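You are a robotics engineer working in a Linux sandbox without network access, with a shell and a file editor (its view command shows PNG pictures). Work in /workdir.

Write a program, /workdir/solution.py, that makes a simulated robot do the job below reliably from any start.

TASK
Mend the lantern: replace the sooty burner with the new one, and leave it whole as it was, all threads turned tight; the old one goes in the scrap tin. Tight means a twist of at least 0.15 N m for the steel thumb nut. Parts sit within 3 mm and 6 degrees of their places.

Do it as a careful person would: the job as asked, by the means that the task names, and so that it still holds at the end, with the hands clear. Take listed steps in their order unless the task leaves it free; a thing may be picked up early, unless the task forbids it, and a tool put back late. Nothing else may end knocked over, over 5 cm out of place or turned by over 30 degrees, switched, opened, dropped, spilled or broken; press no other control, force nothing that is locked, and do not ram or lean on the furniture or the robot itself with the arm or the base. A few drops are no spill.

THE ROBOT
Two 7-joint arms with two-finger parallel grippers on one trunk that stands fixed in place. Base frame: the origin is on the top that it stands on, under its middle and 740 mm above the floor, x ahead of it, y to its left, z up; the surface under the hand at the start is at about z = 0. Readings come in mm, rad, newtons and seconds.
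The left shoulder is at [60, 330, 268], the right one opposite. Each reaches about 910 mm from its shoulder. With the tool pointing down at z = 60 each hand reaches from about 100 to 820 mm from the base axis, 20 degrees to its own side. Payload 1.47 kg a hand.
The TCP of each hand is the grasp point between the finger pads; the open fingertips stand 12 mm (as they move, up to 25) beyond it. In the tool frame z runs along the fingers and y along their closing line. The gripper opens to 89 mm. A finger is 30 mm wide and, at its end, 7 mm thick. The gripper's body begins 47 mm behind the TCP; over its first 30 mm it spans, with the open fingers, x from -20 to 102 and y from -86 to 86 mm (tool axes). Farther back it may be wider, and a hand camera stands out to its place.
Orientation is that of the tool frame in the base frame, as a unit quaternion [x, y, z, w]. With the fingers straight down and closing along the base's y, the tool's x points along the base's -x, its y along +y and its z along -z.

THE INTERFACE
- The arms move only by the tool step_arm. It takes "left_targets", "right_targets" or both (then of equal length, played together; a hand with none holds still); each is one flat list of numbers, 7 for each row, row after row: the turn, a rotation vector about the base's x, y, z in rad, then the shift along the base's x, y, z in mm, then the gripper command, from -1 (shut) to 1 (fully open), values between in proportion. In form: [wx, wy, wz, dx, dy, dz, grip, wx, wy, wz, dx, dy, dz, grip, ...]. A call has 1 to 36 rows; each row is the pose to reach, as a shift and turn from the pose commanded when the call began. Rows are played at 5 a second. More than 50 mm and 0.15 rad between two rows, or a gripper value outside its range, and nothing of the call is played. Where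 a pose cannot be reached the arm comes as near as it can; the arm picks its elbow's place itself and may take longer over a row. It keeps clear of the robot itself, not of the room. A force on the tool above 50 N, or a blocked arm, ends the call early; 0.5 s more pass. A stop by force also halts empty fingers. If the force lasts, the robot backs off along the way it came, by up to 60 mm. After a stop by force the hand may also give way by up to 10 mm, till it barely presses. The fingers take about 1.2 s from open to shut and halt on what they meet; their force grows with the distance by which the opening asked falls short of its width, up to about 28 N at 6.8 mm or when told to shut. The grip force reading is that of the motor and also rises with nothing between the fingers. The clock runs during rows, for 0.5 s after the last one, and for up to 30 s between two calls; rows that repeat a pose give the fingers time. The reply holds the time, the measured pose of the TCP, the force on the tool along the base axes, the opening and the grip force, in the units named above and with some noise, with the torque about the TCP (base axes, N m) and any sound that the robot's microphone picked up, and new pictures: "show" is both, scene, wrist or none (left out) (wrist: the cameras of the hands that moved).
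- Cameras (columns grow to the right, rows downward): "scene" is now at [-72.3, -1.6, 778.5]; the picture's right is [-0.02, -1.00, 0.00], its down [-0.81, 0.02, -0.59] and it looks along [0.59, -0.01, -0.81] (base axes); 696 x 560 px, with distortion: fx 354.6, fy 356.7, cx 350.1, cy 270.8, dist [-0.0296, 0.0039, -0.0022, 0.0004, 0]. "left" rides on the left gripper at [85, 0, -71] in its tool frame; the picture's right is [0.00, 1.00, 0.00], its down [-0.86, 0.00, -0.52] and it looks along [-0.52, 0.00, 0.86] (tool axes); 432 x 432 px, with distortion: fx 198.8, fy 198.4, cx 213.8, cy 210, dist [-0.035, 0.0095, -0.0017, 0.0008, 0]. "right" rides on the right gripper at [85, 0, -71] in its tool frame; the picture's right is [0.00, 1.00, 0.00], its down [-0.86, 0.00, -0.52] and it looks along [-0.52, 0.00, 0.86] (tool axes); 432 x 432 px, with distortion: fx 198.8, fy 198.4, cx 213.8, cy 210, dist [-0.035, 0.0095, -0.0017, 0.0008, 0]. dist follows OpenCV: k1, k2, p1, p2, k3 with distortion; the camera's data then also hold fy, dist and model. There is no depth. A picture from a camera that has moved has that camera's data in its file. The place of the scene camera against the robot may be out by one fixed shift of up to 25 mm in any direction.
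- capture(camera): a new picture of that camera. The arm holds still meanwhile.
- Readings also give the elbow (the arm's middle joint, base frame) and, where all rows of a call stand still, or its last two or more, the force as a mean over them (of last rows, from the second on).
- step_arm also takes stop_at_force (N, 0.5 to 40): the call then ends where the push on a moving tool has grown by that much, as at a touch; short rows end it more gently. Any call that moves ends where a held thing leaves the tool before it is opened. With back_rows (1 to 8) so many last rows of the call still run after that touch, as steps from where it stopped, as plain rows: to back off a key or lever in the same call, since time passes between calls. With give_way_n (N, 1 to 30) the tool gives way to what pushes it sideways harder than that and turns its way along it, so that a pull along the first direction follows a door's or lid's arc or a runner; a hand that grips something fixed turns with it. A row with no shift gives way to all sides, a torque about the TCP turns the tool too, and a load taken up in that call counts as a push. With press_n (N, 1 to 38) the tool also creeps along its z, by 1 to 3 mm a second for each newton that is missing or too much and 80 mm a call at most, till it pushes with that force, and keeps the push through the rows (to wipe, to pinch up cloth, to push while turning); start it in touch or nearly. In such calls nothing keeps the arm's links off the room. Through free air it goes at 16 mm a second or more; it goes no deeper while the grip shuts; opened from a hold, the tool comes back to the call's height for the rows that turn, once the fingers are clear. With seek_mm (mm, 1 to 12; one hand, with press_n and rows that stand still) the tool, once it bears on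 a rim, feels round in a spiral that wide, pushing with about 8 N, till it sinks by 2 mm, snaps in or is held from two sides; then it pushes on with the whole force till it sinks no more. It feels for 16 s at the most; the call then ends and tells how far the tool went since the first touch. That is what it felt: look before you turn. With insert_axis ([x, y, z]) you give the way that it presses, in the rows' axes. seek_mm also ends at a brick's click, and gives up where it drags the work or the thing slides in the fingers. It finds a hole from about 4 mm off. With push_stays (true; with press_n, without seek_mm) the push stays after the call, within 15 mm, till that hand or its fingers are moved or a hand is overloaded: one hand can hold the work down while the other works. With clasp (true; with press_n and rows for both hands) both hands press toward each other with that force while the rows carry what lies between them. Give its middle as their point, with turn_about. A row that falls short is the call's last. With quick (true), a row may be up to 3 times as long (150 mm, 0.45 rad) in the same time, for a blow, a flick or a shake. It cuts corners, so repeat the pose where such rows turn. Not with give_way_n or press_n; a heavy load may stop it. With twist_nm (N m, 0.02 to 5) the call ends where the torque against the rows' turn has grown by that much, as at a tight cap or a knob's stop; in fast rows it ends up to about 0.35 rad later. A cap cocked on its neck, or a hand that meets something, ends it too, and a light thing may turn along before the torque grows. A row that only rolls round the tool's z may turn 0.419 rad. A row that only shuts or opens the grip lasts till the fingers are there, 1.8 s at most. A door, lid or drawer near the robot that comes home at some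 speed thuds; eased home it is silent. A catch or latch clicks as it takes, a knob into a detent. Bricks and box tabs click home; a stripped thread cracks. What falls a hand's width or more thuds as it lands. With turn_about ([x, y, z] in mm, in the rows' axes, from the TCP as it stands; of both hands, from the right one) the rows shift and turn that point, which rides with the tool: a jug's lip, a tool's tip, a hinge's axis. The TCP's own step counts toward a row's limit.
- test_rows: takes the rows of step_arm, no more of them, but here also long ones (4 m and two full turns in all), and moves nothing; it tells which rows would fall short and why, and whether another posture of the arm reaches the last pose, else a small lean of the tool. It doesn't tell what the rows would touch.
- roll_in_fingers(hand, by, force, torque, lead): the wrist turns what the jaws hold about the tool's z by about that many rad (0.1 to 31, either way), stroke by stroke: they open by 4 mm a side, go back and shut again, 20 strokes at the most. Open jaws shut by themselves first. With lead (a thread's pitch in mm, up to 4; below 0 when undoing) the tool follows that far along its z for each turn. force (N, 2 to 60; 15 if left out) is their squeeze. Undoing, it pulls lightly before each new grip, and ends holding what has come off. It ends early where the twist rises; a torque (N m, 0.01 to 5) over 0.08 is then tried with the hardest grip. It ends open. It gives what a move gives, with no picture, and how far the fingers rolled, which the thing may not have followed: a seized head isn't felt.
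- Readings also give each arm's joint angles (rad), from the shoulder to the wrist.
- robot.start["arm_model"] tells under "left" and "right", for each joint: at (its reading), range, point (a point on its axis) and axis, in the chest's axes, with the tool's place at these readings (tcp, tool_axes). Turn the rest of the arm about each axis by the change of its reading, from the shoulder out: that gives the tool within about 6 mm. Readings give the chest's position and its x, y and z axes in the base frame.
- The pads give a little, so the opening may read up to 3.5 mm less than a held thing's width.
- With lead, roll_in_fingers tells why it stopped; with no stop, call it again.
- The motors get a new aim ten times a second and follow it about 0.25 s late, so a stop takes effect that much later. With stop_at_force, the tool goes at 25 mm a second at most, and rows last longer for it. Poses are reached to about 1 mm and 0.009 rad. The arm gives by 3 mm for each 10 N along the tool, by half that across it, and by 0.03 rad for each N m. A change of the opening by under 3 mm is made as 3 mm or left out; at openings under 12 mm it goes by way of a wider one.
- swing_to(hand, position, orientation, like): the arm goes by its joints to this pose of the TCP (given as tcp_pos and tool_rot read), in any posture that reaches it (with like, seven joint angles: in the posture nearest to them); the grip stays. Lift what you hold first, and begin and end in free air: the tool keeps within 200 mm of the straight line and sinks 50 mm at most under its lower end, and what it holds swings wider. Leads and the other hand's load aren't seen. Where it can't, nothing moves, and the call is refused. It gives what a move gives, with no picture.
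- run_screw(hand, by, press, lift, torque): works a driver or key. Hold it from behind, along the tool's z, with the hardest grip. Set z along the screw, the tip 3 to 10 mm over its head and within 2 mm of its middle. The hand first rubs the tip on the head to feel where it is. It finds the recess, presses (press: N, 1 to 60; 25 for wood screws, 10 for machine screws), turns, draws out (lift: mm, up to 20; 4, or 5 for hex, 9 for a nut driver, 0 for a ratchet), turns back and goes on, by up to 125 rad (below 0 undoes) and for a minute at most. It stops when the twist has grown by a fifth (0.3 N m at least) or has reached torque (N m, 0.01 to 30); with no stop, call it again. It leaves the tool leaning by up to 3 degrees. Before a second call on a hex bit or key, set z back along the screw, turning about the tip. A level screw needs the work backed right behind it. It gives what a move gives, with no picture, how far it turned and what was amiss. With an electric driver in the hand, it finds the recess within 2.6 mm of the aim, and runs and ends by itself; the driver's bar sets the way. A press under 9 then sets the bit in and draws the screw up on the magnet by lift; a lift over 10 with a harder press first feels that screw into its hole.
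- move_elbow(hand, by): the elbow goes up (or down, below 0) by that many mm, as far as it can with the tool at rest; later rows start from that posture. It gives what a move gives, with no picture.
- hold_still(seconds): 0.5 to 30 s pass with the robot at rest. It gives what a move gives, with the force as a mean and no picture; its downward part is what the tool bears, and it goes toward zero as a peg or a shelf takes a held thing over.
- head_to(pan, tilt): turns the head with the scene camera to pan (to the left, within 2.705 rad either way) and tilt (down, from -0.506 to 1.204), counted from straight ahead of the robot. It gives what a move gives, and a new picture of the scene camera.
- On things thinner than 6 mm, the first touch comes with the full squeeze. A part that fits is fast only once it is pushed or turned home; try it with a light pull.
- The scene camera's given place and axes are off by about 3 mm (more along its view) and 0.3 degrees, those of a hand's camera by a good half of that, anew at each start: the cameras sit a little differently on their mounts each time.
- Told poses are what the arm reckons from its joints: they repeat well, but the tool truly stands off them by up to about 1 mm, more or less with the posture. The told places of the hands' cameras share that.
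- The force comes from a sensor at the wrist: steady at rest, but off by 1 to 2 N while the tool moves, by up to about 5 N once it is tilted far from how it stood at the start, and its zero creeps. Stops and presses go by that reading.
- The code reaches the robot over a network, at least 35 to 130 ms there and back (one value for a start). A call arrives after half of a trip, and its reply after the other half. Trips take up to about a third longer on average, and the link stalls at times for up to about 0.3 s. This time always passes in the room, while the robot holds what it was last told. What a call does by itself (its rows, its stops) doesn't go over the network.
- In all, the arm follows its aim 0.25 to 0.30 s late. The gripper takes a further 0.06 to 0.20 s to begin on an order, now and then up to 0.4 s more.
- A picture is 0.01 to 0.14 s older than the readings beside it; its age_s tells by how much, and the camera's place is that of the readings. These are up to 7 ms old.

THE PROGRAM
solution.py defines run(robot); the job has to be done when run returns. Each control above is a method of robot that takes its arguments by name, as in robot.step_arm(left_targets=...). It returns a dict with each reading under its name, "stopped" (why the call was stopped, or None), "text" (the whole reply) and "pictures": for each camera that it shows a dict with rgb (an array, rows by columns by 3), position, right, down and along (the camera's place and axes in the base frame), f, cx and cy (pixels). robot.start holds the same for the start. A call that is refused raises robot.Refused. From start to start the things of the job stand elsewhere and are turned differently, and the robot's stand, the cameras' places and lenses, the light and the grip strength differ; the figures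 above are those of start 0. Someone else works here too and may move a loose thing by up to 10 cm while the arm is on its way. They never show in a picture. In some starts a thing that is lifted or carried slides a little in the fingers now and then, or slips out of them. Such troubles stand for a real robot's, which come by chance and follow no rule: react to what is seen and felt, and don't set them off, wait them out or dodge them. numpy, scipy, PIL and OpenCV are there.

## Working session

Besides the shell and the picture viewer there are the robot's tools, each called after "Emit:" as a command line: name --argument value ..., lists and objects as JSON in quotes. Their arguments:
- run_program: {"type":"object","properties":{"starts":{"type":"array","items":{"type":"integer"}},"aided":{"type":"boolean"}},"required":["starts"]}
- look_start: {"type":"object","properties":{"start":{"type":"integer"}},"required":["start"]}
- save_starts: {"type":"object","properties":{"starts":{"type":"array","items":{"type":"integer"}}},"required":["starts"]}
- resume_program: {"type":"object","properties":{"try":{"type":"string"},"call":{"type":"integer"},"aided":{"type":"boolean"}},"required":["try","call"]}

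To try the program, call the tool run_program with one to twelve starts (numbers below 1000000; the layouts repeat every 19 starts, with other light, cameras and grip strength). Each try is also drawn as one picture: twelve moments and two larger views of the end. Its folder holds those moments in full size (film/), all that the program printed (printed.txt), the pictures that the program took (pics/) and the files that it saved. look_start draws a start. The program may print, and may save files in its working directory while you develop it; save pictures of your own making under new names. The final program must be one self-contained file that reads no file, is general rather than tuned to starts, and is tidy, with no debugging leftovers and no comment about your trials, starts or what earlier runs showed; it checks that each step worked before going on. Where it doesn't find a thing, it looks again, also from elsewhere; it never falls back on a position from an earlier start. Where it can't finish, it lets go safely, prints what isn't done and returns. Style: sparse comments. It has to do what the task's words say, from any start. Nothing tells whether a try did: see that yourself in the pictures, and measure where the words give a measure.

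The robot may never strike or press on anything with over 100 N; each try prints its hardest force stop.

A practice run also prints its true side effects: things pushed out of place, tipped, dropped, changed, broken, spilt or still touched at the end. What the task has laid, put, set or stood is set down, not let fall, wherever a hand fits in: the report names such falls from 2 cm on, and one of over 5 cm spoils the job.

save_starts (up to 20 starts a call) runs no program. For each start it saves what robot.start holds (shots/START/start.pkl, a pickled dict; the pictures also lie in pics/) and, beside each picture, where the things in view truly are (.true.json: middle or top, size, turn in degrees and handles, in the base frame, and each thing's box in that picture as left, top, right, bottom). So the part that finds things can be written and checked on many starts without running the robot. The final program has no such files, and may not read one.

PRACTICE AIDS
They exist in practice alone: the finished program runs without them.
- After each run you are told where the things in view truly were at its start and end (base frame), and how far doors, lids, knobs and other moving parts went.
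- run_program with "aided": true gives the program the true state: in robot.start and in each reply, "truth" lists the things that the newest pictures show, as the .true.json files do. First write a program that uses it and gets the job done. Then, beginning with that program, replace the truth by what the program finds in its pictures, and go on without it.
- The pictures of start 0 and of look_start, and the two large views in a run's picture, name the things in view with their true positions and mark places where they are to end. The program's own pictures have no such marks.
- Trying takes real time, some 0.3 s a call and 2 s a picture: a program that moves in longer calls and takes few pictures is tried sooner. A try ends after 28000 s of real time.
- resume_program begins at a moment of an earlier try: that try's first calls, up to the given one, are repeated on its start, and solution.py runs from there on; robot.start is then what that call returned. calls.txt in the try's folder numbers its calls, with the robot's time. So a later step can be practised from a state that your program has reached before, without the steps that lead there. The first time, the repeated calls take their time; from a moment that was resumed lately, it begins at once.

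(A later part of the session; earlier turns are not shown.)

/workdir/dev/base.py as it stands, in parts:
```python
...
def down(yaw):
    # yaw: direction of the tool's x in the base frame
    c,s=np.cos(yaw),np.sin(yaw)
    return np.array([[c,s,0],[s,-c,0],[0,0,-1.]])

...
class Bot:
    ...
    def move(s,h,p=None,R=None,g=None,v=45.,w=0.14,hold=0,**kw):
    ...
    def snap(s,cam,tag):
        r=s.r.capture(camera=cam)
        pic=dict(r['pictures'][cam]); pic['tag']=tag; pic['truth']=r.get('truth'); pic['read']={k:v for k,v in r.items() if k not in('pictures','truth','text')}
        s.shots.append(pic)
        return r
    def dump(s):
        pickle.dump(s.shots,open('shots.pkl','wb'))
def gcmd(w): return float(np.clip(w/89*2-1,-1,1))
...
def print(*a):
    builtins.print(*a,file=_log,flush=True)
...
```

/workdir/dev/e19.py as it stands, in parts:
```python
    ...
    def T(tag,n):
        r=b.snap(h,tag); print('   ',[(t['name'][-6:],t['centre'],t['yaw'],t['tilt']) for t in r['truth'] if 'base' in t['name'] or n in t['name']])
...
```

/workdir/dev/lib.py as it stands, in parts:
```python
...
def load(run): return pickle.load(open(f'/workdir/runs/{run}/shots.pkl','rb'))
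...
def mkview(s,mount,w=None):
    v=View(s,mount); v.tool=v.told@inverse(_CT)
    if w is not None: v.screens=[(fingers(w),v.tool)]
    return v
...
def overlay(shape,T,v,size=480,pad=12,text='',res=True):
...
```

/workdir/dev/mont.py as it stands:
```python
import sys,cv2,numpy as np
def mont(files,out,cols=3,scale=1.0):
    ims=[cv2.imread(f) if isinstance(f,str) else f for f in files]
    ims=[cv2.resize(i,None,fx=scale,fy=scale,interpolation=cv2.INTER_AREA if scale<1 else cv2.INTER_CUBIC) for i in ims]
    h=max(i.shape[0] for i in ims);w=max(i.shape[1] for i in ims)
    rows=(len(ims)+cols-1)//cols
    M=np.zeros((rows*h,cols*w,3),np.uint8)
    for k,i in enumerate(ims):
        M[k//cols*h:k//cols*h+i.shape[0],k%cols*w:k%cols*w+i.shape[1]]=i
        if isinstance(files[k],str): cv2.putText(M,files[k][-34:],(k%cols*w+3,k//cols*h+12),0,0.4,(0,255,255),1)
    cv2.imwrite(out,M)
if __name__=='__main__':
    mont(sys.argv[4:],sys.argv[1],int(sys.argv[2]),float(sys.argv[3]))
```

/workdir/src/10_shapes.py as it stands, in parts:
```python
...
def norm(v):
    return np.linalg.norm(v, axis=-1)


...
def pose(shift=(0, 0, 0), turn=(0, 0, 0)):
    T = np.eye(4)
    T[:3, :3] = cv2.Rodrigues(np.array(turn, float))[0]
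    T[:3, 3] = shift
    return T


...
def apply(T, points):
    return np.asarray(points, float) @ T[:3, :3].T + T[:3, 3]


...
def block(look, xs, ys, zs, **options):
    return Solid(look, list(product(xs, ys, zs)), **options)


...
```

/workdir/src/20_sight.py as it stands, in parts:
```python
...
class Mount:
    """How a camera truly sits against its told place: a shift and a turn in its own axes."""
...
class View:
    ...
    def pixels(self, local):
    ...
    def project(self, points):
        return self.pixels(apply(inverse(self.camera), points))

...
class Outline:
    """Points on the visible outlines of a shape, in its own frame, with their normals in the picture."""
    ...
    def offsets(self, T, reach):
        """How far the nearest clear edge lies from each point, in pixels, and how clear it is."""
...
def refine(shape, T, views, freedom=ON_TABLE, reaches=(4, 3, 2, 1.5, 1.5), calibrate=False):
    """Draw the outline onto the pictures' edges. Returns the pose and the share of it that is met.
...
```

View /workdir/dev/a.png

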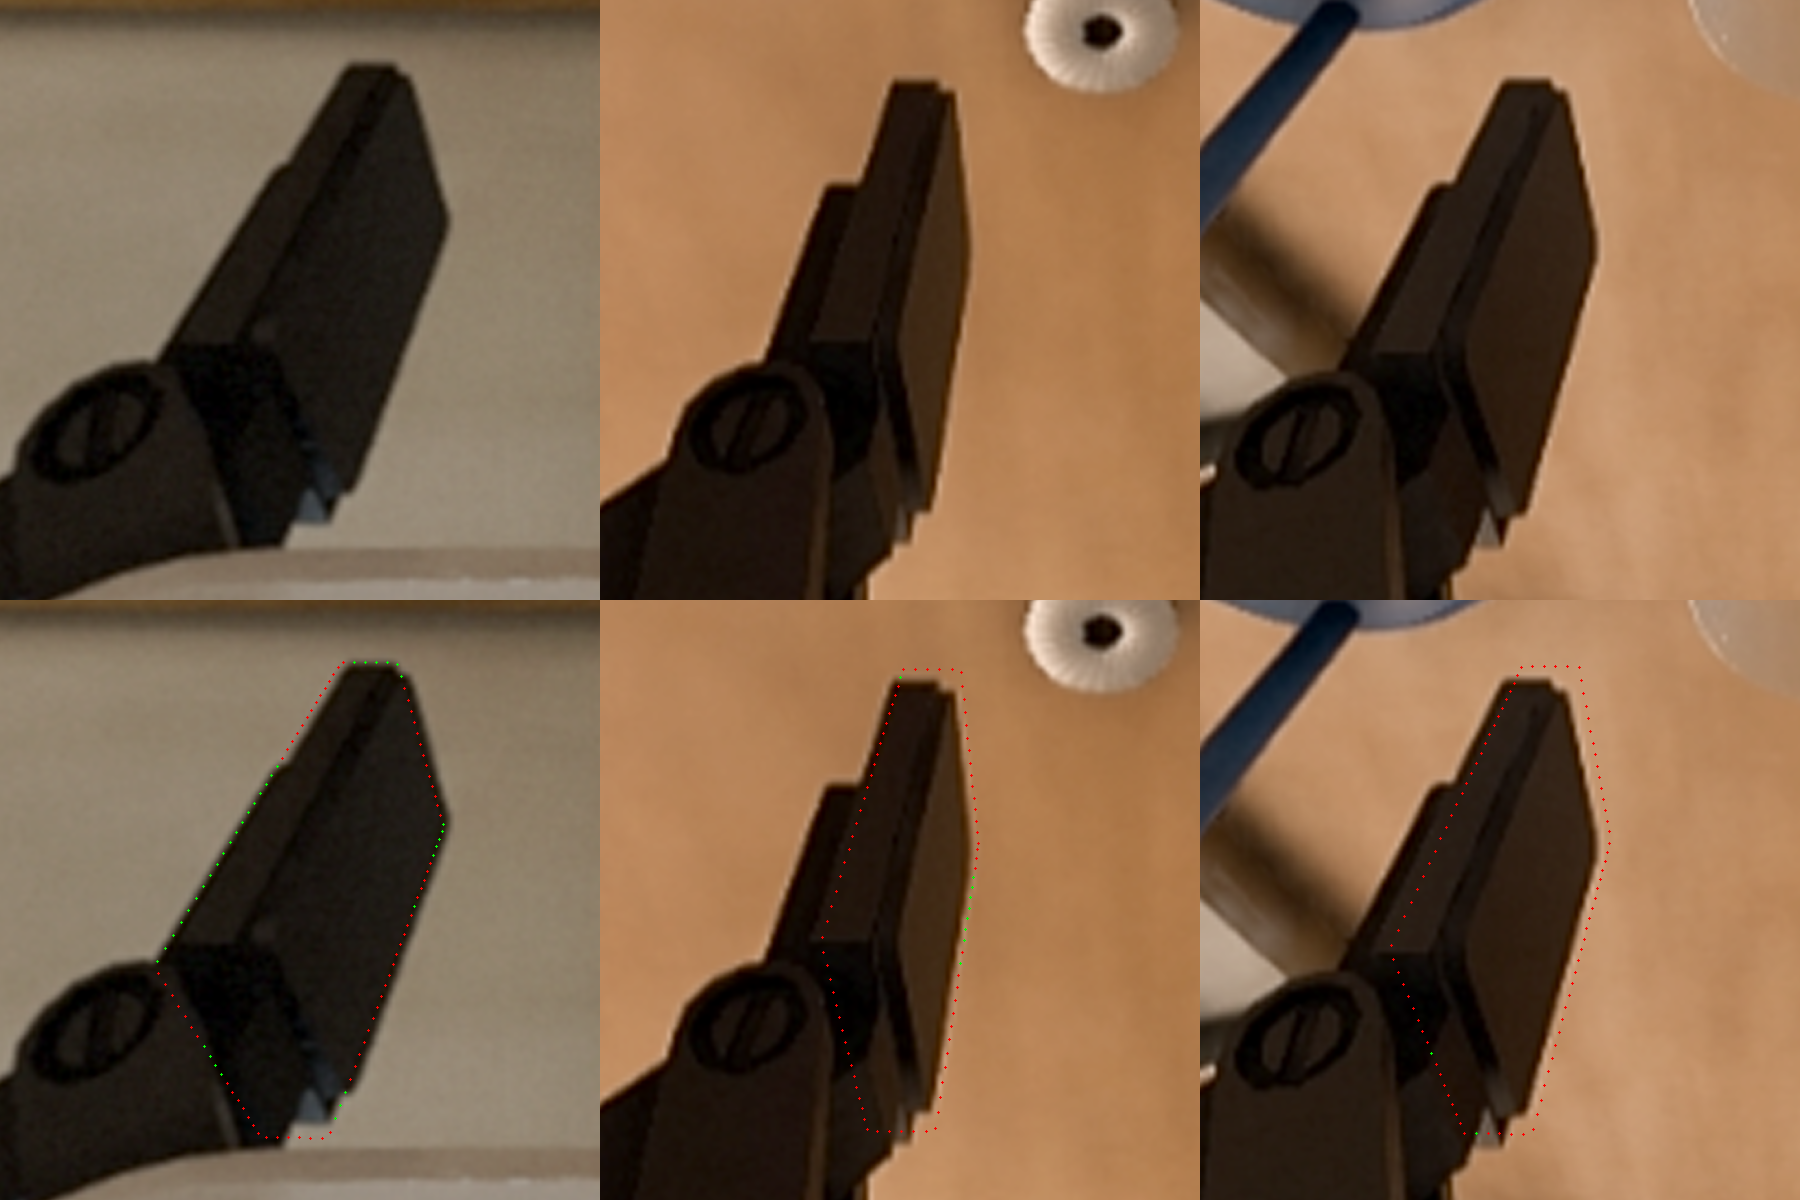

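```bash
cd /workdir && cat > dev/ba.py <<'E'
# bundle adjustment of shape dimensions; groups: dict(make, T, views, free)
from lib import *
def undist(v,px):
    xy=(px-v.centre)/v.focal
    for _ in range(6): xy=xy+(px-v.pixels(np.c_[xy,np.ones(len(xy))]))/v.focal
    return xy
def edges(shape,T,v,reach):
    out=[]
    for k,s in enumerate(shape): s.w0=s.weight; s.weight=k+1.0
    o=Outline(shape,T,v,1.5)
    for s in shape: s.weight=s.w0
    if len(o.points)<3: return out
    off,cl=o.offsets(T,reach); px=v.project(apply(T,o.points))+off[:,None]*o.normals
    for k in range(len(shape)):
        m=(o.weights==k+1)&(cl>0.6)&(abs(off)<reach*1.2)
        if m.sum()>1: out.append((k,undist(v,px[m])))
    return out
def resid(shape,T,v,E):
    M=inverse(v.camera)@T; out=[np.zeros(0)]
    for k,xy in E:
        L=apply(M,shape[k].points); P=L[:,:2]/L[:,2:]; H=P[cv2.convexHull((P*1e3).astype(np.float32),returnPoints=False)[:,0]]
        d=np.roll(H,-1,0)-H; n=np.c_[d[:,1],-d[:,0]]/(norm(d)[:,None]+1e-12)
        out.append((xy@n.T-(n*H).sum(1)).max(1)*v.focal[0])
    return np.concatenate(out)
def adjust(dims,groups,reaches=(3,2,1.5,1.5),sd=1.5,fixed=(),fit_mounts=True):
    keys=[k for k in dims if k not in fixed]; d0=dict(dims); nk=len(keys)
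    mounts=list({id(v.mount):v.mount for g in groups for v in g['views']}.values()); mi={id(m):nk+6*i for i,m in enumerate(mounts)}
    g0=nk+6*len(mounts); N=g0+6*len(groups); eps=[.02]*3+[2e-4]*3
    for reach in reaches:
        makes={g['make'] for g in groups}
        sh={m:m(dims) for m in makes}; shk={m:[m({**dims,k:dims[k]+0.02}) for k in keys] for m in makes}
        H=np.zeros((N,N)); b=np.zeros(N); allr=[]
        for i,k in enumerate(keys): H[i,i]+=sd**-2; b[i]-=(dims[k]-d0[k])*sd**-2
        for m in mounts:
            j=mi[id(m)]; C=np.diag([1.2**-2]*3+[0.002**-2]*3); H[j:j+6,j:j+6]+=C if fit_mounts else 1e12*np.eye(6); b[j:j+6]-=C@m.error
        for gi,g in enumerate(groups):
            j=g0+6*gi; H[j:j+6,j:j+6]+=np.diag((np.array(g['free'],float)+1e-6)**-2); S=sh[g['make']]
            for v in g['views']:
                E=edges(S,g['T'],v,reach); r=resid(S,g['T'],v,E); allr.append(r); J=[]
                J+=[(resid(s,g['T'],v,E)-r)/0.02 for s in shk[g['make']]]
                for a in range(6):
                    v.mount.error[a]+=eps[a]; J.append((resid(S,g['T'],v,E)-r)/eps[a]); v.mount.error[a]-=eps[a]
                for a in range(6):
                    e=np.eye(6)[a]*eps[a]; J.append((resid(S,g['T']@pose(e[:3],e[3:]),v,E)-r)/eps[a])
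                J=np.array(J).T; w=1/(1+(r/(0.4*reach))**2); idx=np.r_[0:nk,mi[id(v.mount)]:mi[id(v.mount)]+6,j:j+6]
                H[np.ix_(idx,idx)]+=J.T@(J*w[:,None]); b[idx]-=J.T@(w*r)
        x=np.linalg.solve(H,b)
        for i,k in enumerate(keys): dims[k]+=x[i]
        for m in mounts: m.error=m.error+x[mi[id(m)]:mi[id(m)]+6]
        for gi,g in enumerate(groups): e=x[g0+6*gi:g0+6*gi+6]; g['T']=g['T']@pose(e[:3],e[3:])
        print('median |r|',np.median(abs(np.concatenate(allr))).round(3))
    sig=np.sqrt(np.diag(inverse(H)))
    print(' '.join(f'{k}={dims[k]:.2f}({sig[i]:.2f})' for i,k in enumerate(keys)))
    return mounts
E
cat > dev/v3.py <<'E'
from ba import *
def fing(d):
    i=44.4; out=[]
    for s in (-1,1):
        out+=[block('hole',(-d['px'],d['px']),(s*(i+d['pi']),s*(i+3)),(d['pz0'],d['pz'])),
              block('hole',(-d['qx'],d['qx']),(s*(i+d['qi']),s*(i+d['qo'])),(-28,d['qz'])),
              block('hole',(-d['bx'],d['bx']),(s*(i+5),s*(i+d['bo'])),(-35,d['bz'])),
              block(None,(-20,20),(s*(i-3),s*(i+50)),(-80,-20))]
    return out
dims=dict(px=15,pi=0,pz0=-27,pz=11.5,qx=16,qi=2,qo=7.5,qz=12,bx=9,bo=13,bz=-2)
G=[]
for i in range(19):
    s=pickle.load(open(f'shots/{i}/start.pkl','rb'))
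    for h in HANDS:
        v=mkview(s['pictures'][h],Mount(1.2,0.002))
        tool=np.eye(4); tool[:3,:3]=Rotation.from_quat(s[h+'_tool_rot']).as_matrix(); tool[:3,3]=s[h+'_tcp_pos']
        G.append(dict(make=fing,T=v.tool,views=[v],free=[0]*6,rel=inverse(tool)@v.told,w=s[h+'_gripper_width']))
        refine(fing(dims),v.tool,[v],[0]*6,(6,4,3,2),True)
np.set_printoptions(precision=4); print(np.mean([g['rel'] for g in G],0),np.std([g['rel'] for g in G],0)[:3,3],set(g['w'] for g in G)); print(s['pictures']['left']['position'],s['pictures']['left']['right']); np.set_printoptions(precision=2)
M=adjust(dims,G,(3,2,1.5,1.5,1.5),fixed=('pz0','pi','px'))
E=np.array([m.error for m in M]); E[:,3:]/=DEG; print(E.mean(0),E.std(0)); print(E[34:36])
mont([overlay(fing(dims),g['T'],g['views'][0],size=600)[200:400] for g in G[:8]],'dev/a.png',2)
E
time python dev/v3.py
```

```text
[[ -0.0001  -0.8559  -0.5172  85.1113]
 [  1.       0.0001  -0.0003  -0.0477]
 [  0.0003  -0.5172   0.8559 -70.3236]
 [  0.       0.       0.       1.    ]] [0.4616 0.4974 0.1705] {88.8, 88.9, 88.7}
[280.6 484.2 441.6] [-0.0005  1.      0.0002]
median |r| 0.702
median |r| 0.547
median |r| 0.51
median |r| 0.498
median |r| 0.47
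pz=9.99(0.19) qx=13.90(0.43) qi=2.28(0.31) qo=8.57(0.32) qz=11.30(0.50) bx=8.90(0.37) bo=12.91(0.28) bz=-1.37(0.34)
[0.25 0.29 0.28 0.03 0.02 0.02] [1.12 1.01 2.26 0.03 0.03 0.06]
[[-0.25  0.24  4.63  0.05  0.01  0.09]
 [ 0.66  0.    0.83  0.04  0.02  0.02]]
real	0m3.992s
user	0m3.776s
sys	0m0.332s
```

View /workdir/dev/a.png

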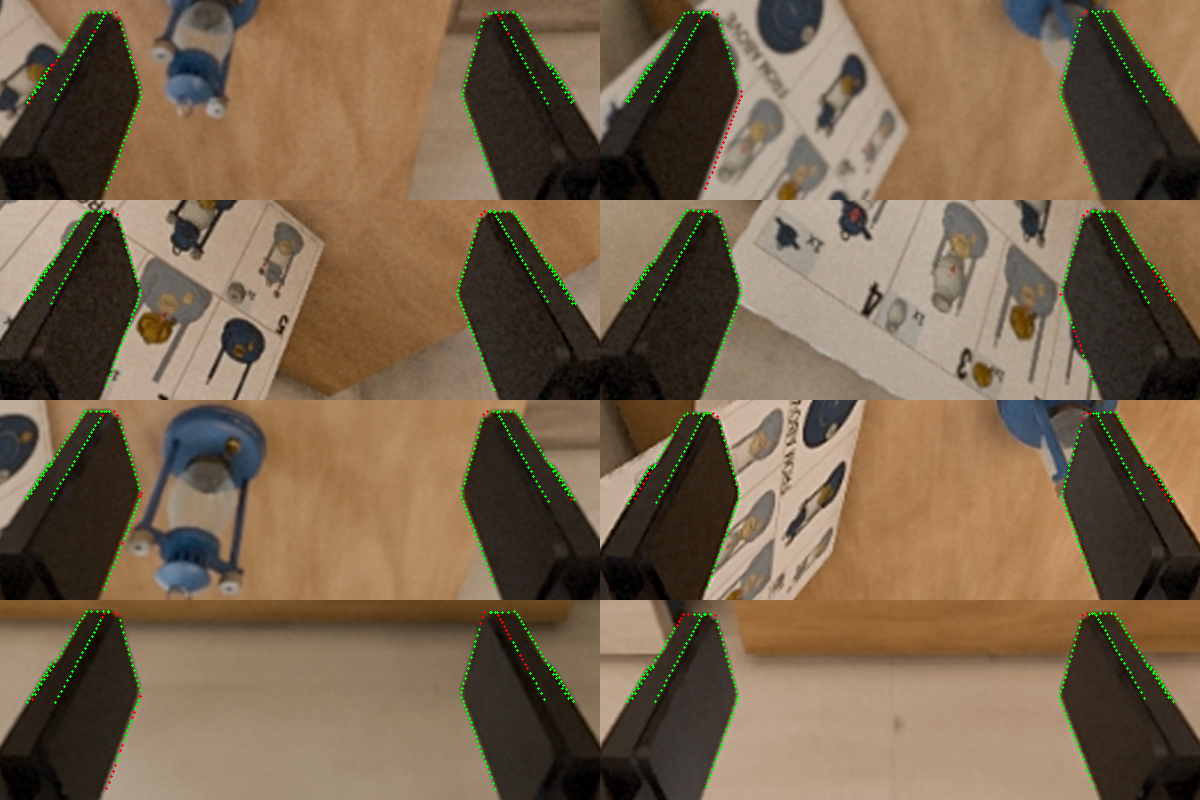

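```bash
cd /workdir && cat > dev/e21.py <<'E'
def run(robot):
    b=Bot(robot)
    def shot(h,tag):
        l=b.last; b.snap(h,tag); b.shots[-1].update(hand=h,p=l[h+'_tcp_pos'],q=l[h+'_tool_rot'],w=l[h+'_gripper_width'])
    try:
        for h in ('left','right'): shot(h,'start')
        L=np.array([506.2,-81.7,0]); B=np.array([493,94,0.])
        b.move('left',[450,200,400],down(-1.6)); b.move('left',[450,300,400],down(0))
        h='right'
        b.move(h,[420,-200,350],down(1.6)); b.move(h,[480,-100,300],down(0))
        for a,z,w in ((0,300,89),(-120,260,89),(-60,250,70),(0,250,50),(60,250,36),(120,250,20),(180,250,4)):
            b.move(h,L+[0,0,z],down(np.radians(a)),g=gcmd(w),hold=3); shot(h,'lantern')
        b.move(h,[420,-220,350],down(1.6))
        h='left'
        b.move(h,B+[0,0,300],down(0))
        for a,z,w in ((0,160,89),(30,100,70),(90,90,50),(140,80,36),(60,60,36),(0,70,28)):
            b.move(h,B+[0,0,z],down(np.radians(a)),g=gcmd(w),hold=3); shot(h,'burner')
        b.move(h,B+[0,0,300]); b.move(h,[300,37,150],down(-1),hold=3); shot(h,'tin')
    finally:
        b.dump()
E
cat dev/base.py dev/e21.py > solution.py
```

```text
(no output)
```

Emit:
run_program --starts '[17,36,55,74,93,112]' --aided true

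```text
start 17: the program ran to its end; ended at 57 s after 37 calls; force stops 0; side effects: none; picture: runs/022_start17/film.png
truly, at the start (base frame, mm): lantern base middle [506.0, -82.0, 84.0], turned 179.0 degrees; new burner middle [489.0, 98.0, 21.0], turned -136.0 degrees; lantern globe middle [506.0, -82.0, 100.0], turned 179.0 degrees; lantern hood middle [506.0, -82.0, 178.0], turned 179.0 degrees; steel thumb nut middle [558.0, -83.0, 163.0], turned 179.0 degrees; steel thumb nut middle [454.0, -81.0, 163.0], turned 179.0 degrees; sooty burner middle [506.0, -75.0, 57.0], turned 179.0 degrees; lan scrap top [300.0, 37.0, 4.0], turned -158.0 degrees; scrap tin middle [300.0, 37.0, 14.0], turned -158.0 degrees
truly, at the end (base frame, mm): lantern base middle [506.0, -82.0, 84.0], turned 179.0 degrees; new burner middle [489.0, 98.0, 21.0], turned -136.0 degrees; lantern globe middle [506.0, -82.0, 100.0], turned 179.0 degrees; lantern hood middle [506.0, -82.0, 178.0], turned 179.0 degrees; steel thumb nut middle [558.0, -83.0, 163.0], turned 179.0 degrees; steel thumb nut middle [454.0, -81.0, 163.0], turned 179.0 degrees; sooty burner middle [506.0, -75.0, 57.0], turned 179.0 degrees; lan scrap top [300.0, 37.0, 4.0], turned -158.0 degrees; scrap tin middle [300.0, 37.0, 14.0], turned -158.0 degrees

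start 36: the program ran to its end; ended at 60 s after 37 calls; force stops 0; side effects: none; picture: runs/022_start36/film.png
truly, at the start (base frame, mm): lantern base middle [506.0, -82.0, 84.0], turned 179.0 degrees; new burner middle [489.0, 98.0, 21.0], turned -136.0 degrees; lantern globe middle [506.0, -82.0, 100.0], turned 179.0 degrees; lantern hood middle [506.0, -82.0, 178.0], turned 179.0 degrees; steel thumb nut middle [558.0, -83.0, 163.0], turned 179.0 degrees; steel thumb nut middle [454.0, -81.0, 163.0], turned 179.0 degrees; sooty burner middle [506.0, -75.0, 57.0], turned 179.0 degrees; lan scrap top [300.0, 37.0, 4.0], turned -158.0 degrees; scrap tin middle [300.0, 37.0, 14.0], turned -158.0 degrees
truly, at the end (base frame, mm): lantern base middle [506.0, -82.0, 84.0], turned 179.0 degrees; new burner middle [489.0, 98.0, 21.0], turned -136.0 degrees; lantern globe middle [506.0, -82.0, 100.0], turned 179.0 degrees; lantern hood middle [506.0, -82.0, 178.0], turned 179.0 degrees; steel thumb nut middle [558.0, -83.0, 163.0], turned 179.0 degrees; steel thumb nut middle [454.0, -81.0, 163.0], turned 179.0 degrees; sooty burner middle [506.0, -75.0, 57.0], turned 179.0 degrees; lan scrap top [300.0, 37.0, 4.0], turned -158.0 degrees; scrap tin middle [300.0, 37.0, 14.0], turned -158.0 degrees

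start 55: the program ran to its end; ended at 61 s after 37 calls; force stops 0; side effects: none; picture: runs/022_start55/film.png
truly, at the start (base frame, mm): lantern base middle [506.0, -82.0, 84.0], turned 179.0 degrees; new burner middle [489.0, 98.0, 21.0], turned -136.0 degrees; lantern globe middle [506.0, -82.0, 100.0], turned 179.0 degrees; lantern hood middle [506.0, -82.0, 178.0], turned 179.0 degrees; steel thumb nut middle [558.0, -83.0, 163.0], turned 179.0 degrees; steel thumb nut middle [454.0, -81.0, 163.0], turned 179.0 degrees; sooty burner middle [506.0, -75.0, 57.0], turned 179.0 degrees; lan scrap top [300.0, 37.0, 4.0], turned -158.0 degrees; scrap tin middle [300.0, 37.0, 14.0], turned -158.0 degrees
truly, at the end (base frame, mm): lantern base middle [506.0, -82.0, 84.0], turned 179.0 degrees; new burner middle [489.0, 98.0, 21.0], turned -136.0 degrees; lantern globe middle [506.0, -82.0, 100.0], turned 179.0 degrees; lantern hood middle [506.0, -82.0, 178.0], turned 179.0 degrees; steel thumb nut middle [558.0, -83.0, 163.0], turned 179.0 degrees; steel thumb nut middle [454.0, -81.0, 163.0], turned 179.0 degrees; sooty burner middle [506.0, -75.0, 57.0], turned 179.0 degrees; lan scrap top [300.0, 37.0, 4.0], turned -158.0 degrees; scrap tin middle [300.0, 37.0, 14.0], turned -158.0 degrees

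start 74: the program ran to its end; ended at 53 s after 37 calls; force stops 0; side effects: none; picture: runs/022_start74/film.png
truly, at the start (base frame, mm): lantern base middle [506.0, -82.0, 84.0], turned 179.0 degrees; new burner middle [489.0, 98.0, 21.0], turned -136.0 degrees; lantern globe middle [506.0, -82.0, 100.0], turned 179.0 degrees; lantern hood middle [506.0, -82.0, 178.0], turned 179.0 degrees; steel thumb nut middle [558.0, -83.0, 163.0], turned 179.0 degrees; steel thumb nut middle [454.0, -81.0, 163.0], turned 179.0 degrees; sooty burner middle [506.0, -75.0, 57.0], turned 179.0 degrees; lan scrap top [300.0, 37.0, 4.0], turned -158.0 degrees; scrap tin middle [300.0, 37.0, 14.0], turned -158.0 degrees
truly, at the end (base frame, mm): lantern base middle [506.0, -82.0, 84.0], turned 179.0 degrees; new burner middle [489.0, 98.0, 21.0], turned -136.0 degrees; lantern globe middle [506.0, -82.0, 100.0], turned 179.0 degrees; lantern hood middle [506.0, -82.0, 178.0], turned 179.0 degrees; steel thumb nut middle [558.0, -83.0, 163.0], turned 179.0 degrees; steel thumb nut middle [454.0, -81.0, 163.0], turned 179.0 degrees; sooty burner middle [506.0, -75.0, 57.0], turned 179.0 degrees; lan scrap top [300.0, 37.0, 4.0], turned -158.0 degrees; scrap tin middle [300.0, 37.0, 14.0], turned -158.0 degrees

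start 93: the program ran to its end; ended at 51 s after 37 calls; force stops 0; side effects: none; picture: runs/022_start93/film.png
truly, at the start (base frame, mm): lantern base middle [506.0, -82.0, 84.0], turned 179.0 degrees; new burner middle [489.0, 98.0, 21.0], turned -136.0 degrees; lantern globe middle [506.0, -82.0, 100.0], turned 179.0 degrees; lantern hood middle [506.0, -82.0, 178.0], turned 179.0 degrees; steel thumb nut middle [558.0, -83.0, 163.0], turned 179.0 degrees; steel thumb nut middle [454.0, -81.0, 163.0], turned 179.0 degrees; sooty burner middle [506.0, -75.0, 57.0], turned 179.0 degrees; lan scrap top [300.0, 37.0, 4.0], turned -158.0 degrees; scrap tin middle [300.0, 37.0, 14.0], turned -158.0 degrees
truly, at the end (base frame, mm): lantern base middle [506.0, -82.0, 84.0], turned 179.0 degrees; new burner middle [489.0, 98.0, 21.0], turned -136.0 degrees; lantern globe middle [506.0, -82.0, 100.0], turned 179.0 degrees; lantern hood middle [506.0, -82.0, 178.0], turned 179.0 degrees; steel thumb nut middle [558.0, -83.0, 163.0], turned 179.0 degrees; steel thumb nut middle [454.0, -81.0, 163.0], turned 179.0 degrees; sooty burner middle [506.0, -75.0, 57.0], turned 179.0 degrees; lan scrap top [300.0, 37.0, 4.0], turned -158.0 degrees; scrap tin middle [300.0, 37.0, 14.0], turned -158.0 degrees

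start 112: the program ran to its end; ended at 54 s after 37 calls; force stops 0; side effects: none; picture: runs/022_start112/film.png
truly, at the start (base frame, mm): lantern base middle [506.0, -82.0, 84.0], turned 179.0 degrees; new burner middle [489.0, 98.0, 21.0], turned -136.0 degrees; lantern globe middle [506.0, -82.0, 100.0], turned 179.0 degrees; lantern hood middle [506.0, -82.0, 178.0], turned 179.0 degrees; steel thumb nut middle [558.0, -83.0, 163.0], turned 179.0 degrees; steel thumb nut middle [454.0, -81.0, 163.0], turned 179.0 degrees; sooty burner middle [506.0, -75.0, 57.0], turned 179.0 degrees; lan scrap top [300.0, 37.0, 4.0], turned -158.0 degrees; scrap tin middle [300.0, 37.0, 14.0], turned -158.0 degrees
truly, at the end (base frame, mm): lantern base middle [506.0, -82.0, 84.0], turned 179.0 degrees; new burner middle [489.0, 98.0, 21.0], turned -136.0 degrees; lantern globe middle [506.0, -82.0, 100.0], turned 179.0 degrees; lantern hood middle [506.0, -82.0, 178.0], turned 179.0 degrees; steel thumb nut middle [558.0, -83.0, 163.0], turned 179.0 degrees; steel thumb nut middle [454.0, -81.0, 163.0], turned 179.0 degrees; sooty burner middle [506.0, -75.0, 57.0], turned 179.0 degrees; lan scrap top [300.0, 37.0, 4.0], turned -158.0 degrees; scrap tin middle [300.0, 37.0, 14.0], turned -158.0 degrees
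```

```bash
cd /workdir && ls -la . src dev runs | head -120 && cat src/10_shapes.py
```

```text
.:
total 44
drwxr-xr-x  8 agent agent 4096 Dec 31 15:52 .
drwxr-xr-x 22 root  root  4096 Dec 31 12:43 ..
drwxr-xr-x  2 agent agent 4096 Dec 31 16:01 dev
drwxr-xr-x  2 agent agent 4096 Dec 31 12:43 pics
drwxr-xr-x 41 agent agent 4096 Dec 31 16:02 runs
drwxr-xr-x 21 agent agent 4096 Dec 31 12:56 shots
-rw-r--r--  1 agent agent 5419 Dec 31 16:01 solution.py
drwxr-xr-x  2 agent agent 4096 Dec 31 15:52 src
drwxr-xr-x  3 agent agent 4096 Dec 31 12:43 start0

dev:
total 5408
drwxr-xr-x 2 agent agent    4096 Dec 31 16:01 .
drwxr-xr-x 8 agent agent    4096 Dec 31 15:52 ..
-rw-r--r-- 1 agent agent 1218963 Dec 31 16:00 a.png
-rw-r--r-- 1 agent agent 4176561 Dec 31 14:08 b.png
-rw-r--r-- 1 agent agent    3140 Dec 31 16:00 ba.py
-rw-r--r-- 1 agent agent    4353 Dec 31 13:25 base.py
-rw-r--r-- 1 agent agent     723 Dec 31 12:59 e1.py
-rw-r--r-- 1 agent agent    2332 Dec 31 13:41 e10.py
-rw-r--r-- 1 agent agent    1044 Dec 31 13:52 e11.py
-rw-r--r-- 1 agent agent    1283 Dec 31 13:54 e12.py
-rw-r--r-- 1 agent agent    1751 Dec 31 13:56 e13.py
-rw-r--r-- 1 agent agent    1280 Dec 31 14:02 e14.py
-rw-r--r-- 1 agent agent    1838 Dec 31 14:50 e15.py
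-rw-r--r-- 1 agent agent    3070 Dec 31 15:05 e16.py
-rw-r--r-- 1 agent agent    2910 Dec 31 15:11 e17.py
-rw-r--r-- 1 agent agent    1516 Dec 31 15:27 e18.py
-rw-r--r-- 1 agent agent    2657 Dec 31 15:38 e19.py
-rw-r--r-- 1 agent agent     948 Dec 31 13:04 e2.py
-rw-r--r-- 1 agent agent    1776 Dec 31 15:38 e20.py
-rw-r--r-- 1 agent agent    1066 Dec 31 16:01 e21.py
-rw-r--r-- 1 agent agent    1256 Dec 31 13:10 e3.py
-rw-r--r-- 1 agent agent     816 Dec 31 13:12 e4.py
-rw-r--r-- 1 agent agent     806 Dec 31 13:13 e5.py
-rw-r--r-- 1 agent agent    1663 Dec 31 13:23 e6.py
-rw-r--r-- 1 agent agent    1051 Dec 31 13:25 e7.py
-rw-r--r-- 1 agent agent    1237 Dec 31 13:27 e8.py
-rw-r--r-- 1 agent agent    3353 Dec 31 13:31 e9.py
-rw-r--r-- 1 agent agent    3161 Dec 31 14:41 k0.py
-rw-r--r-- 1 agent agent    1646 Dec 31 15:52 lib.py
-rw-r--r-- 1 agent agent     731 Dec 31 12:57 mont.py
-rw-r--r-- 1 agent agent    1212 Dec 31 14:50 t0.py
-rw-r--r-- 1 agent agent     725 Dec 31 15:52 v1.py
-rw-r--r-- 1 agent agent     522 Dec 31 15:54 v2.py
-rw-r--r-- 1 agent agent    1421 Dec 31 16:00 v3.py
-rw-r--r-- 1 agent agent    1834 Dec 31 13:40 vis.py

runs:
total 164
drwxr-xr-x 41 agent agent 4096 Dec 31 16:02 .
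drwxr-xr-x  8 agent agent 4096 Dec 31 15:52 ..
drwxr-xr-x  4 agent agent 4096 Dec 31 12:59 002_start0
drwxr-xr-x  4 agent agent 4096 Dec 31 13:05 003_start1
drwxr-xr-x  4 agent agent 4096 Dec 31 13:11 004_start1
drwxr-xr-x  4 agent agent 4096 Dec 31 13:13 005_start17
drwxr-xr-x  4 agent agent 4096 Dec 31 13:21 006_start17
drwxr-xr-x  4 agent agent 4096 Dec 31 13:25 007_start14
drwxr-xr-x  4 agent agent 4096 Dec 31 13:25 007_start16
drwxr-xr-x  4 agent agent 4096 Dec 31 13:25 007_start17
drwxr-xr-x  4 agent agent 4096 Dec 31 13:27 008_start17
drwxr-xr-x  4 agent agent 4096 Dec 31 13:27 008_start36
drwxr-xr-x  4 agent agent 4096 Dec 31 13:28 009_start14
drwxr-xr-x  4 agent agent 4096 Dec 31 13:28 009_start17
drwxr-xr-x  4 agent agent 4096 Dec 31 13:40 010_start17
drwxr-xr-x  4 agent agent 4096 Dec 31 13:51 011_start17
drwxr-xr-x  4 agent agent 4096 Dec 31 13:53 012_start17
drwxr-xr-x  4 agent agent 4096 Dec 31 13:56 013_start17
drwxr-xr-x  4 agent agent 4096 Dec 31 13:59 014_start33
drwxr-xr-x  4 agent agent 4096 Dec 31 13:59 014_start35
drwxr-xr-x  4 agent agent 4096 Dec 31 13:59 014_start36
drwxr-xr-x  4 agent agent 4096 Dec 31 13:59 014_start52
drwxr-xr-x  4 agent agent 4096 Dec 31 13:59 014_start54
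drwxr-xr-x  4 agent agent 4096 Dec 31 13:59 014_start55
drwxr-xr-x  4 agent agent 4096 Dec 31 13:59 014_start71
drwxr-xr-x  4 agent agent 4096 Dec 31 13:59 014_start73
drwxr-xr-x  4 agent agent 4096 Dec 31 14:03 015_start17
drwxr-xr-x  4 agent agent 4096 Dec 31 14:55 016_start17
drwxr-xr-x  4 agent agent 4096 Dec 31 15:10 017_start17
drwxr-xr-x  4 agent agent 4096 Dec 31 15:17 018_start17
drwxr-xr-x  4 agent agent 4096 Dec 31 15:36 019_start17
drwxr-xr-x  4 agent agent 4096 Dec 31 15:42 020_start17
drwxr-xr-x  4 agent agent 4096 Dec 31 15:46 021_start17
drwxr-xr-x  4 agent agent 4096 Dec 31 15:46 021_start36
drwxr-xr-x  4 agent agent 4096 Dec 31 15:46 021_start55
drwxr-xr-x  4 agent agent 4096 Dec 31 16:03 022_start112
drwxr-xr-x  4 agent agent 4096 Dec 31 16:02 022_start17
drwxr-xr-x  4 agent agent 4096 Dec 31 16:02 022_start36
drwxr-xr-x  4 agent agent 4096 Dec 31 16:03 022_start55
drwxr-xr-x  4 agent agent 4096 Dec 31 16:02 022_start74
drwxr-xr-x  4 agent agent 4096 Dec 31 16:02 022_start93

src:
total 28
drwxr-xr-x 2 agent agent  4096 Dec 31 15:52 .
drwxr-xr-x 8 agent agent  4096 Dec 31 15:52 ..
-rw-r--r-- 1 agent agent  5312 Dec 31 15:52 10_shapes.py
-rw-r--r-- 1 agent agent 10336 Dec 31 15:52 20_sight.py
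"""Mend the lantern: take it apart, swap the burner, build it up again and tighten the nuts.

Lengths are in mm and angles in rad. A pose is a 4x4 matrix in the base frame.
"""
from functools import cached_property
from itertools import product

import cv2
import numpy as np
from scipy.ndimage import gaussian_filter1d, maximum_filter
from scipy.spatial import ConvexHull
from scipy.spatial.transform import Rotation

DEG = np.pi / 180
UP = np.array([0.0, 0.0, 1.0])
HANDS = ("left", "right")


class Trouble(Exception):
    """A step did not work."""


class Slipped(Trouble):
    """The held part has left the fingers."""


# ---------------------------------------------------------------- poses

def norm(v):
    return np.linalg.norm(v, axis=-1)


def wrap(angle):
    return (angle + np.pi) % (2 * np.pi) - np.pi


def pose(shift=(0, 0, 0), turn=(0, 0, 0)):
    T = np.eye(4)
    T[:3, :3] = cv2.Rodrigues(np.array(turn, float))[0]
    T[:3, 3] = shift
    return T


def standing(x, y, z=0.0, yaw=0.0):
    return pose((x, y, z), (0, 0, yaw))


def downward(x, y, z, yaw=0.0, lean=0.0):
    """Tool pose with the fingers down and the camera toward yaw; lean tips the fingers that way."""
    return standing(x, y, z, yaw) @ pose(turn=(np.pi, 0, 0)) @ pose(turn=(0, lean, 0))


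def raised(T, dz):
    return pose((0, 0, dz)) @ T


def backed(tool, distance):
    return tool @ pose((0, 0, -distance))


def yaw_of(T):
    return np.arctan2(T[1, 0], T[0, 0])


def tilt_of(T):
    return np.arccos(np.clip(T[2, 2], -1, 1))


def turn_between(A, B):
    return Rotation.from_matrix(B[:3, :3] @ A[:3, :3].T).as_rotvec()


def between(A, B, share):
    T = pose(turn=share * turn_between(A, B)) @ A
    T[:3, 3] = A[:3, 3] + share * (B[:3, 3] - A[:3, 3])
    return T


def gap(A, B):
    return norm(A[:3, 3] - B[:3, 3])


def apply(T, points):
    return np.asarray(points, float) @ T[:3, :3].T + T[:3, 3]


def circle(n):
    angles = np.arange(n) * 2 * np.pi / n
    return np.stack([np.cos(angles), np.sin(angles)], -1)


inverse = np.linalg.inv


# ---------------------------------------------------------------- shapes of the parts

class Solid:
    """A convex piece. `look` says how its outline shows; one that `hides` covers what is behind."""

    def __init__(self, look, points, hides=True, weight=1.0):
        self.look, self.points, self.weight = look, np.asarray(points, float), weight
        self.planes = np.unique(ConvexHull(self.points).equations.round(5), axis=0) if hides else None

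    def moved(self, T):
        return Solid(self.look, apply(T, self.points), self.planes is not None, self.weight)


def turned(look, *profile, **options):
    sides = 48 if max(r for r, _ in profile) > 15 else 20
    points = [(*(r * c), z) for r, z in profile for c in circle(sides)]
    return Solid(look, points, **{"hides": len(profile) > 1, **options})


def block(look, xs, ys, zs, **options):
    return Solid(look, list(product(xs, ys, zs)), **options)


def placed(solids, T):
    return [solid.moved(T) for solid in solids]


POST = 52.0
ON_EDGE = (np.pi / 2, 0, 0)
BASE = [
    turned("blue", (66, 0), (66, 4), (63, 6)),
    turned("blue", (63, 5), (63, 24), (58, 30), (17, 34)),
    turned("brass", (17, 33), (17, 45)),
    turned("edge", (12.5, 45)),
    turned("brass", (8.5, 30), (8.5, 43)).moved(pose((0, -48, 0))),
    *[piece.moved(pose((x, 0, 0))) for x in (POST, -POST) for piece in (
        turned("blue", (5, 30), (5, 151)),
        turned("steel", (3, 151), (3, 167)))],
]
HOOD = [
    turned("blue", (30.5, 0), (30.5, 10), (19, 16)),
    turned("blue", (19, 12), (19, 36)),
    turned("blue", (26, 35), (26, 37), (8, 45)),
    block("blue", (-62, 62), (-8, 8), (7, 12)),
    turned(None, (12, -2), (12, 2)).moved(pose((0, 0, 56), ON_EDGE)),
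]
HOLES = [turned("edge", (4, 12)).moved(pose((x, 0, 0))) for x in (POST, -POST)]
NUT = [
    turned("edge", (12, 3), (12, 15), weight=0.5),
    turned("edge", (11.6, 15)),
    turned("hole", (3, 15), weight=3.0),
]
BURNER = [
    turned("brass", (11, 0), (11, 9)),
    turned("brass", (29, 9), (29, 20)),
    turned("line", (28, 20)),
    turned("edge", (14, 14), (14, 34), (9, 39), weight=0.5),
    block("pale", (-6.5, 6.5), (-1, 1), (39, 42), weight=2.0),
    turned("brass", (6, 37), (6, 41), weight=2.0).moved(pose((0, 0, 11), ON_EDGE)),
]
GLOBE = [
    turned("pale", (25, 0), (34, 18), (38, 37), (34, 58), (26, 80), hides=False, weight=0.5),
    turned("line", (24, 100), weight=2.0),
    turned("line", (24, 0), weight=0.5),
]
TIN_RIM = [(sx * 51 + 9 * c[0], sy * 41 + 9 * c[1]) for sx in (-1, 1) for sy in (-1, 1) for c in circle(12)]
TIN = [Solid("pale", [(x, y, z) for x, y in TIN_RIM for z in (0, 28)])]


def fingers(opening):
    """The gripper as its own camera sees it, in the tool frame."""
    tip = np.interp(opening, (0, 24, 50, 70, 89), (25, 25, 22.7, 18.5, 12)) + 1.5
    inner = opening / 2 - 1.2
    solids = [block(None, (-30, 31), (-60, 60), (-150, -45))]
    for side in (-1, 1):
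        solids += [block(None, (-17, 17), (side * inner, side * (inner + 10)), (tip - 46, tip)),
                   block(None, (-12, 12), (side * inner, side * (inner + 17)), (tip - 46, tip - 8)),
                   block(None, (-19, 19), (side * (inner + 3), side * (inner + 50)), (tip - 90, tip - 34))]
    return solids
```

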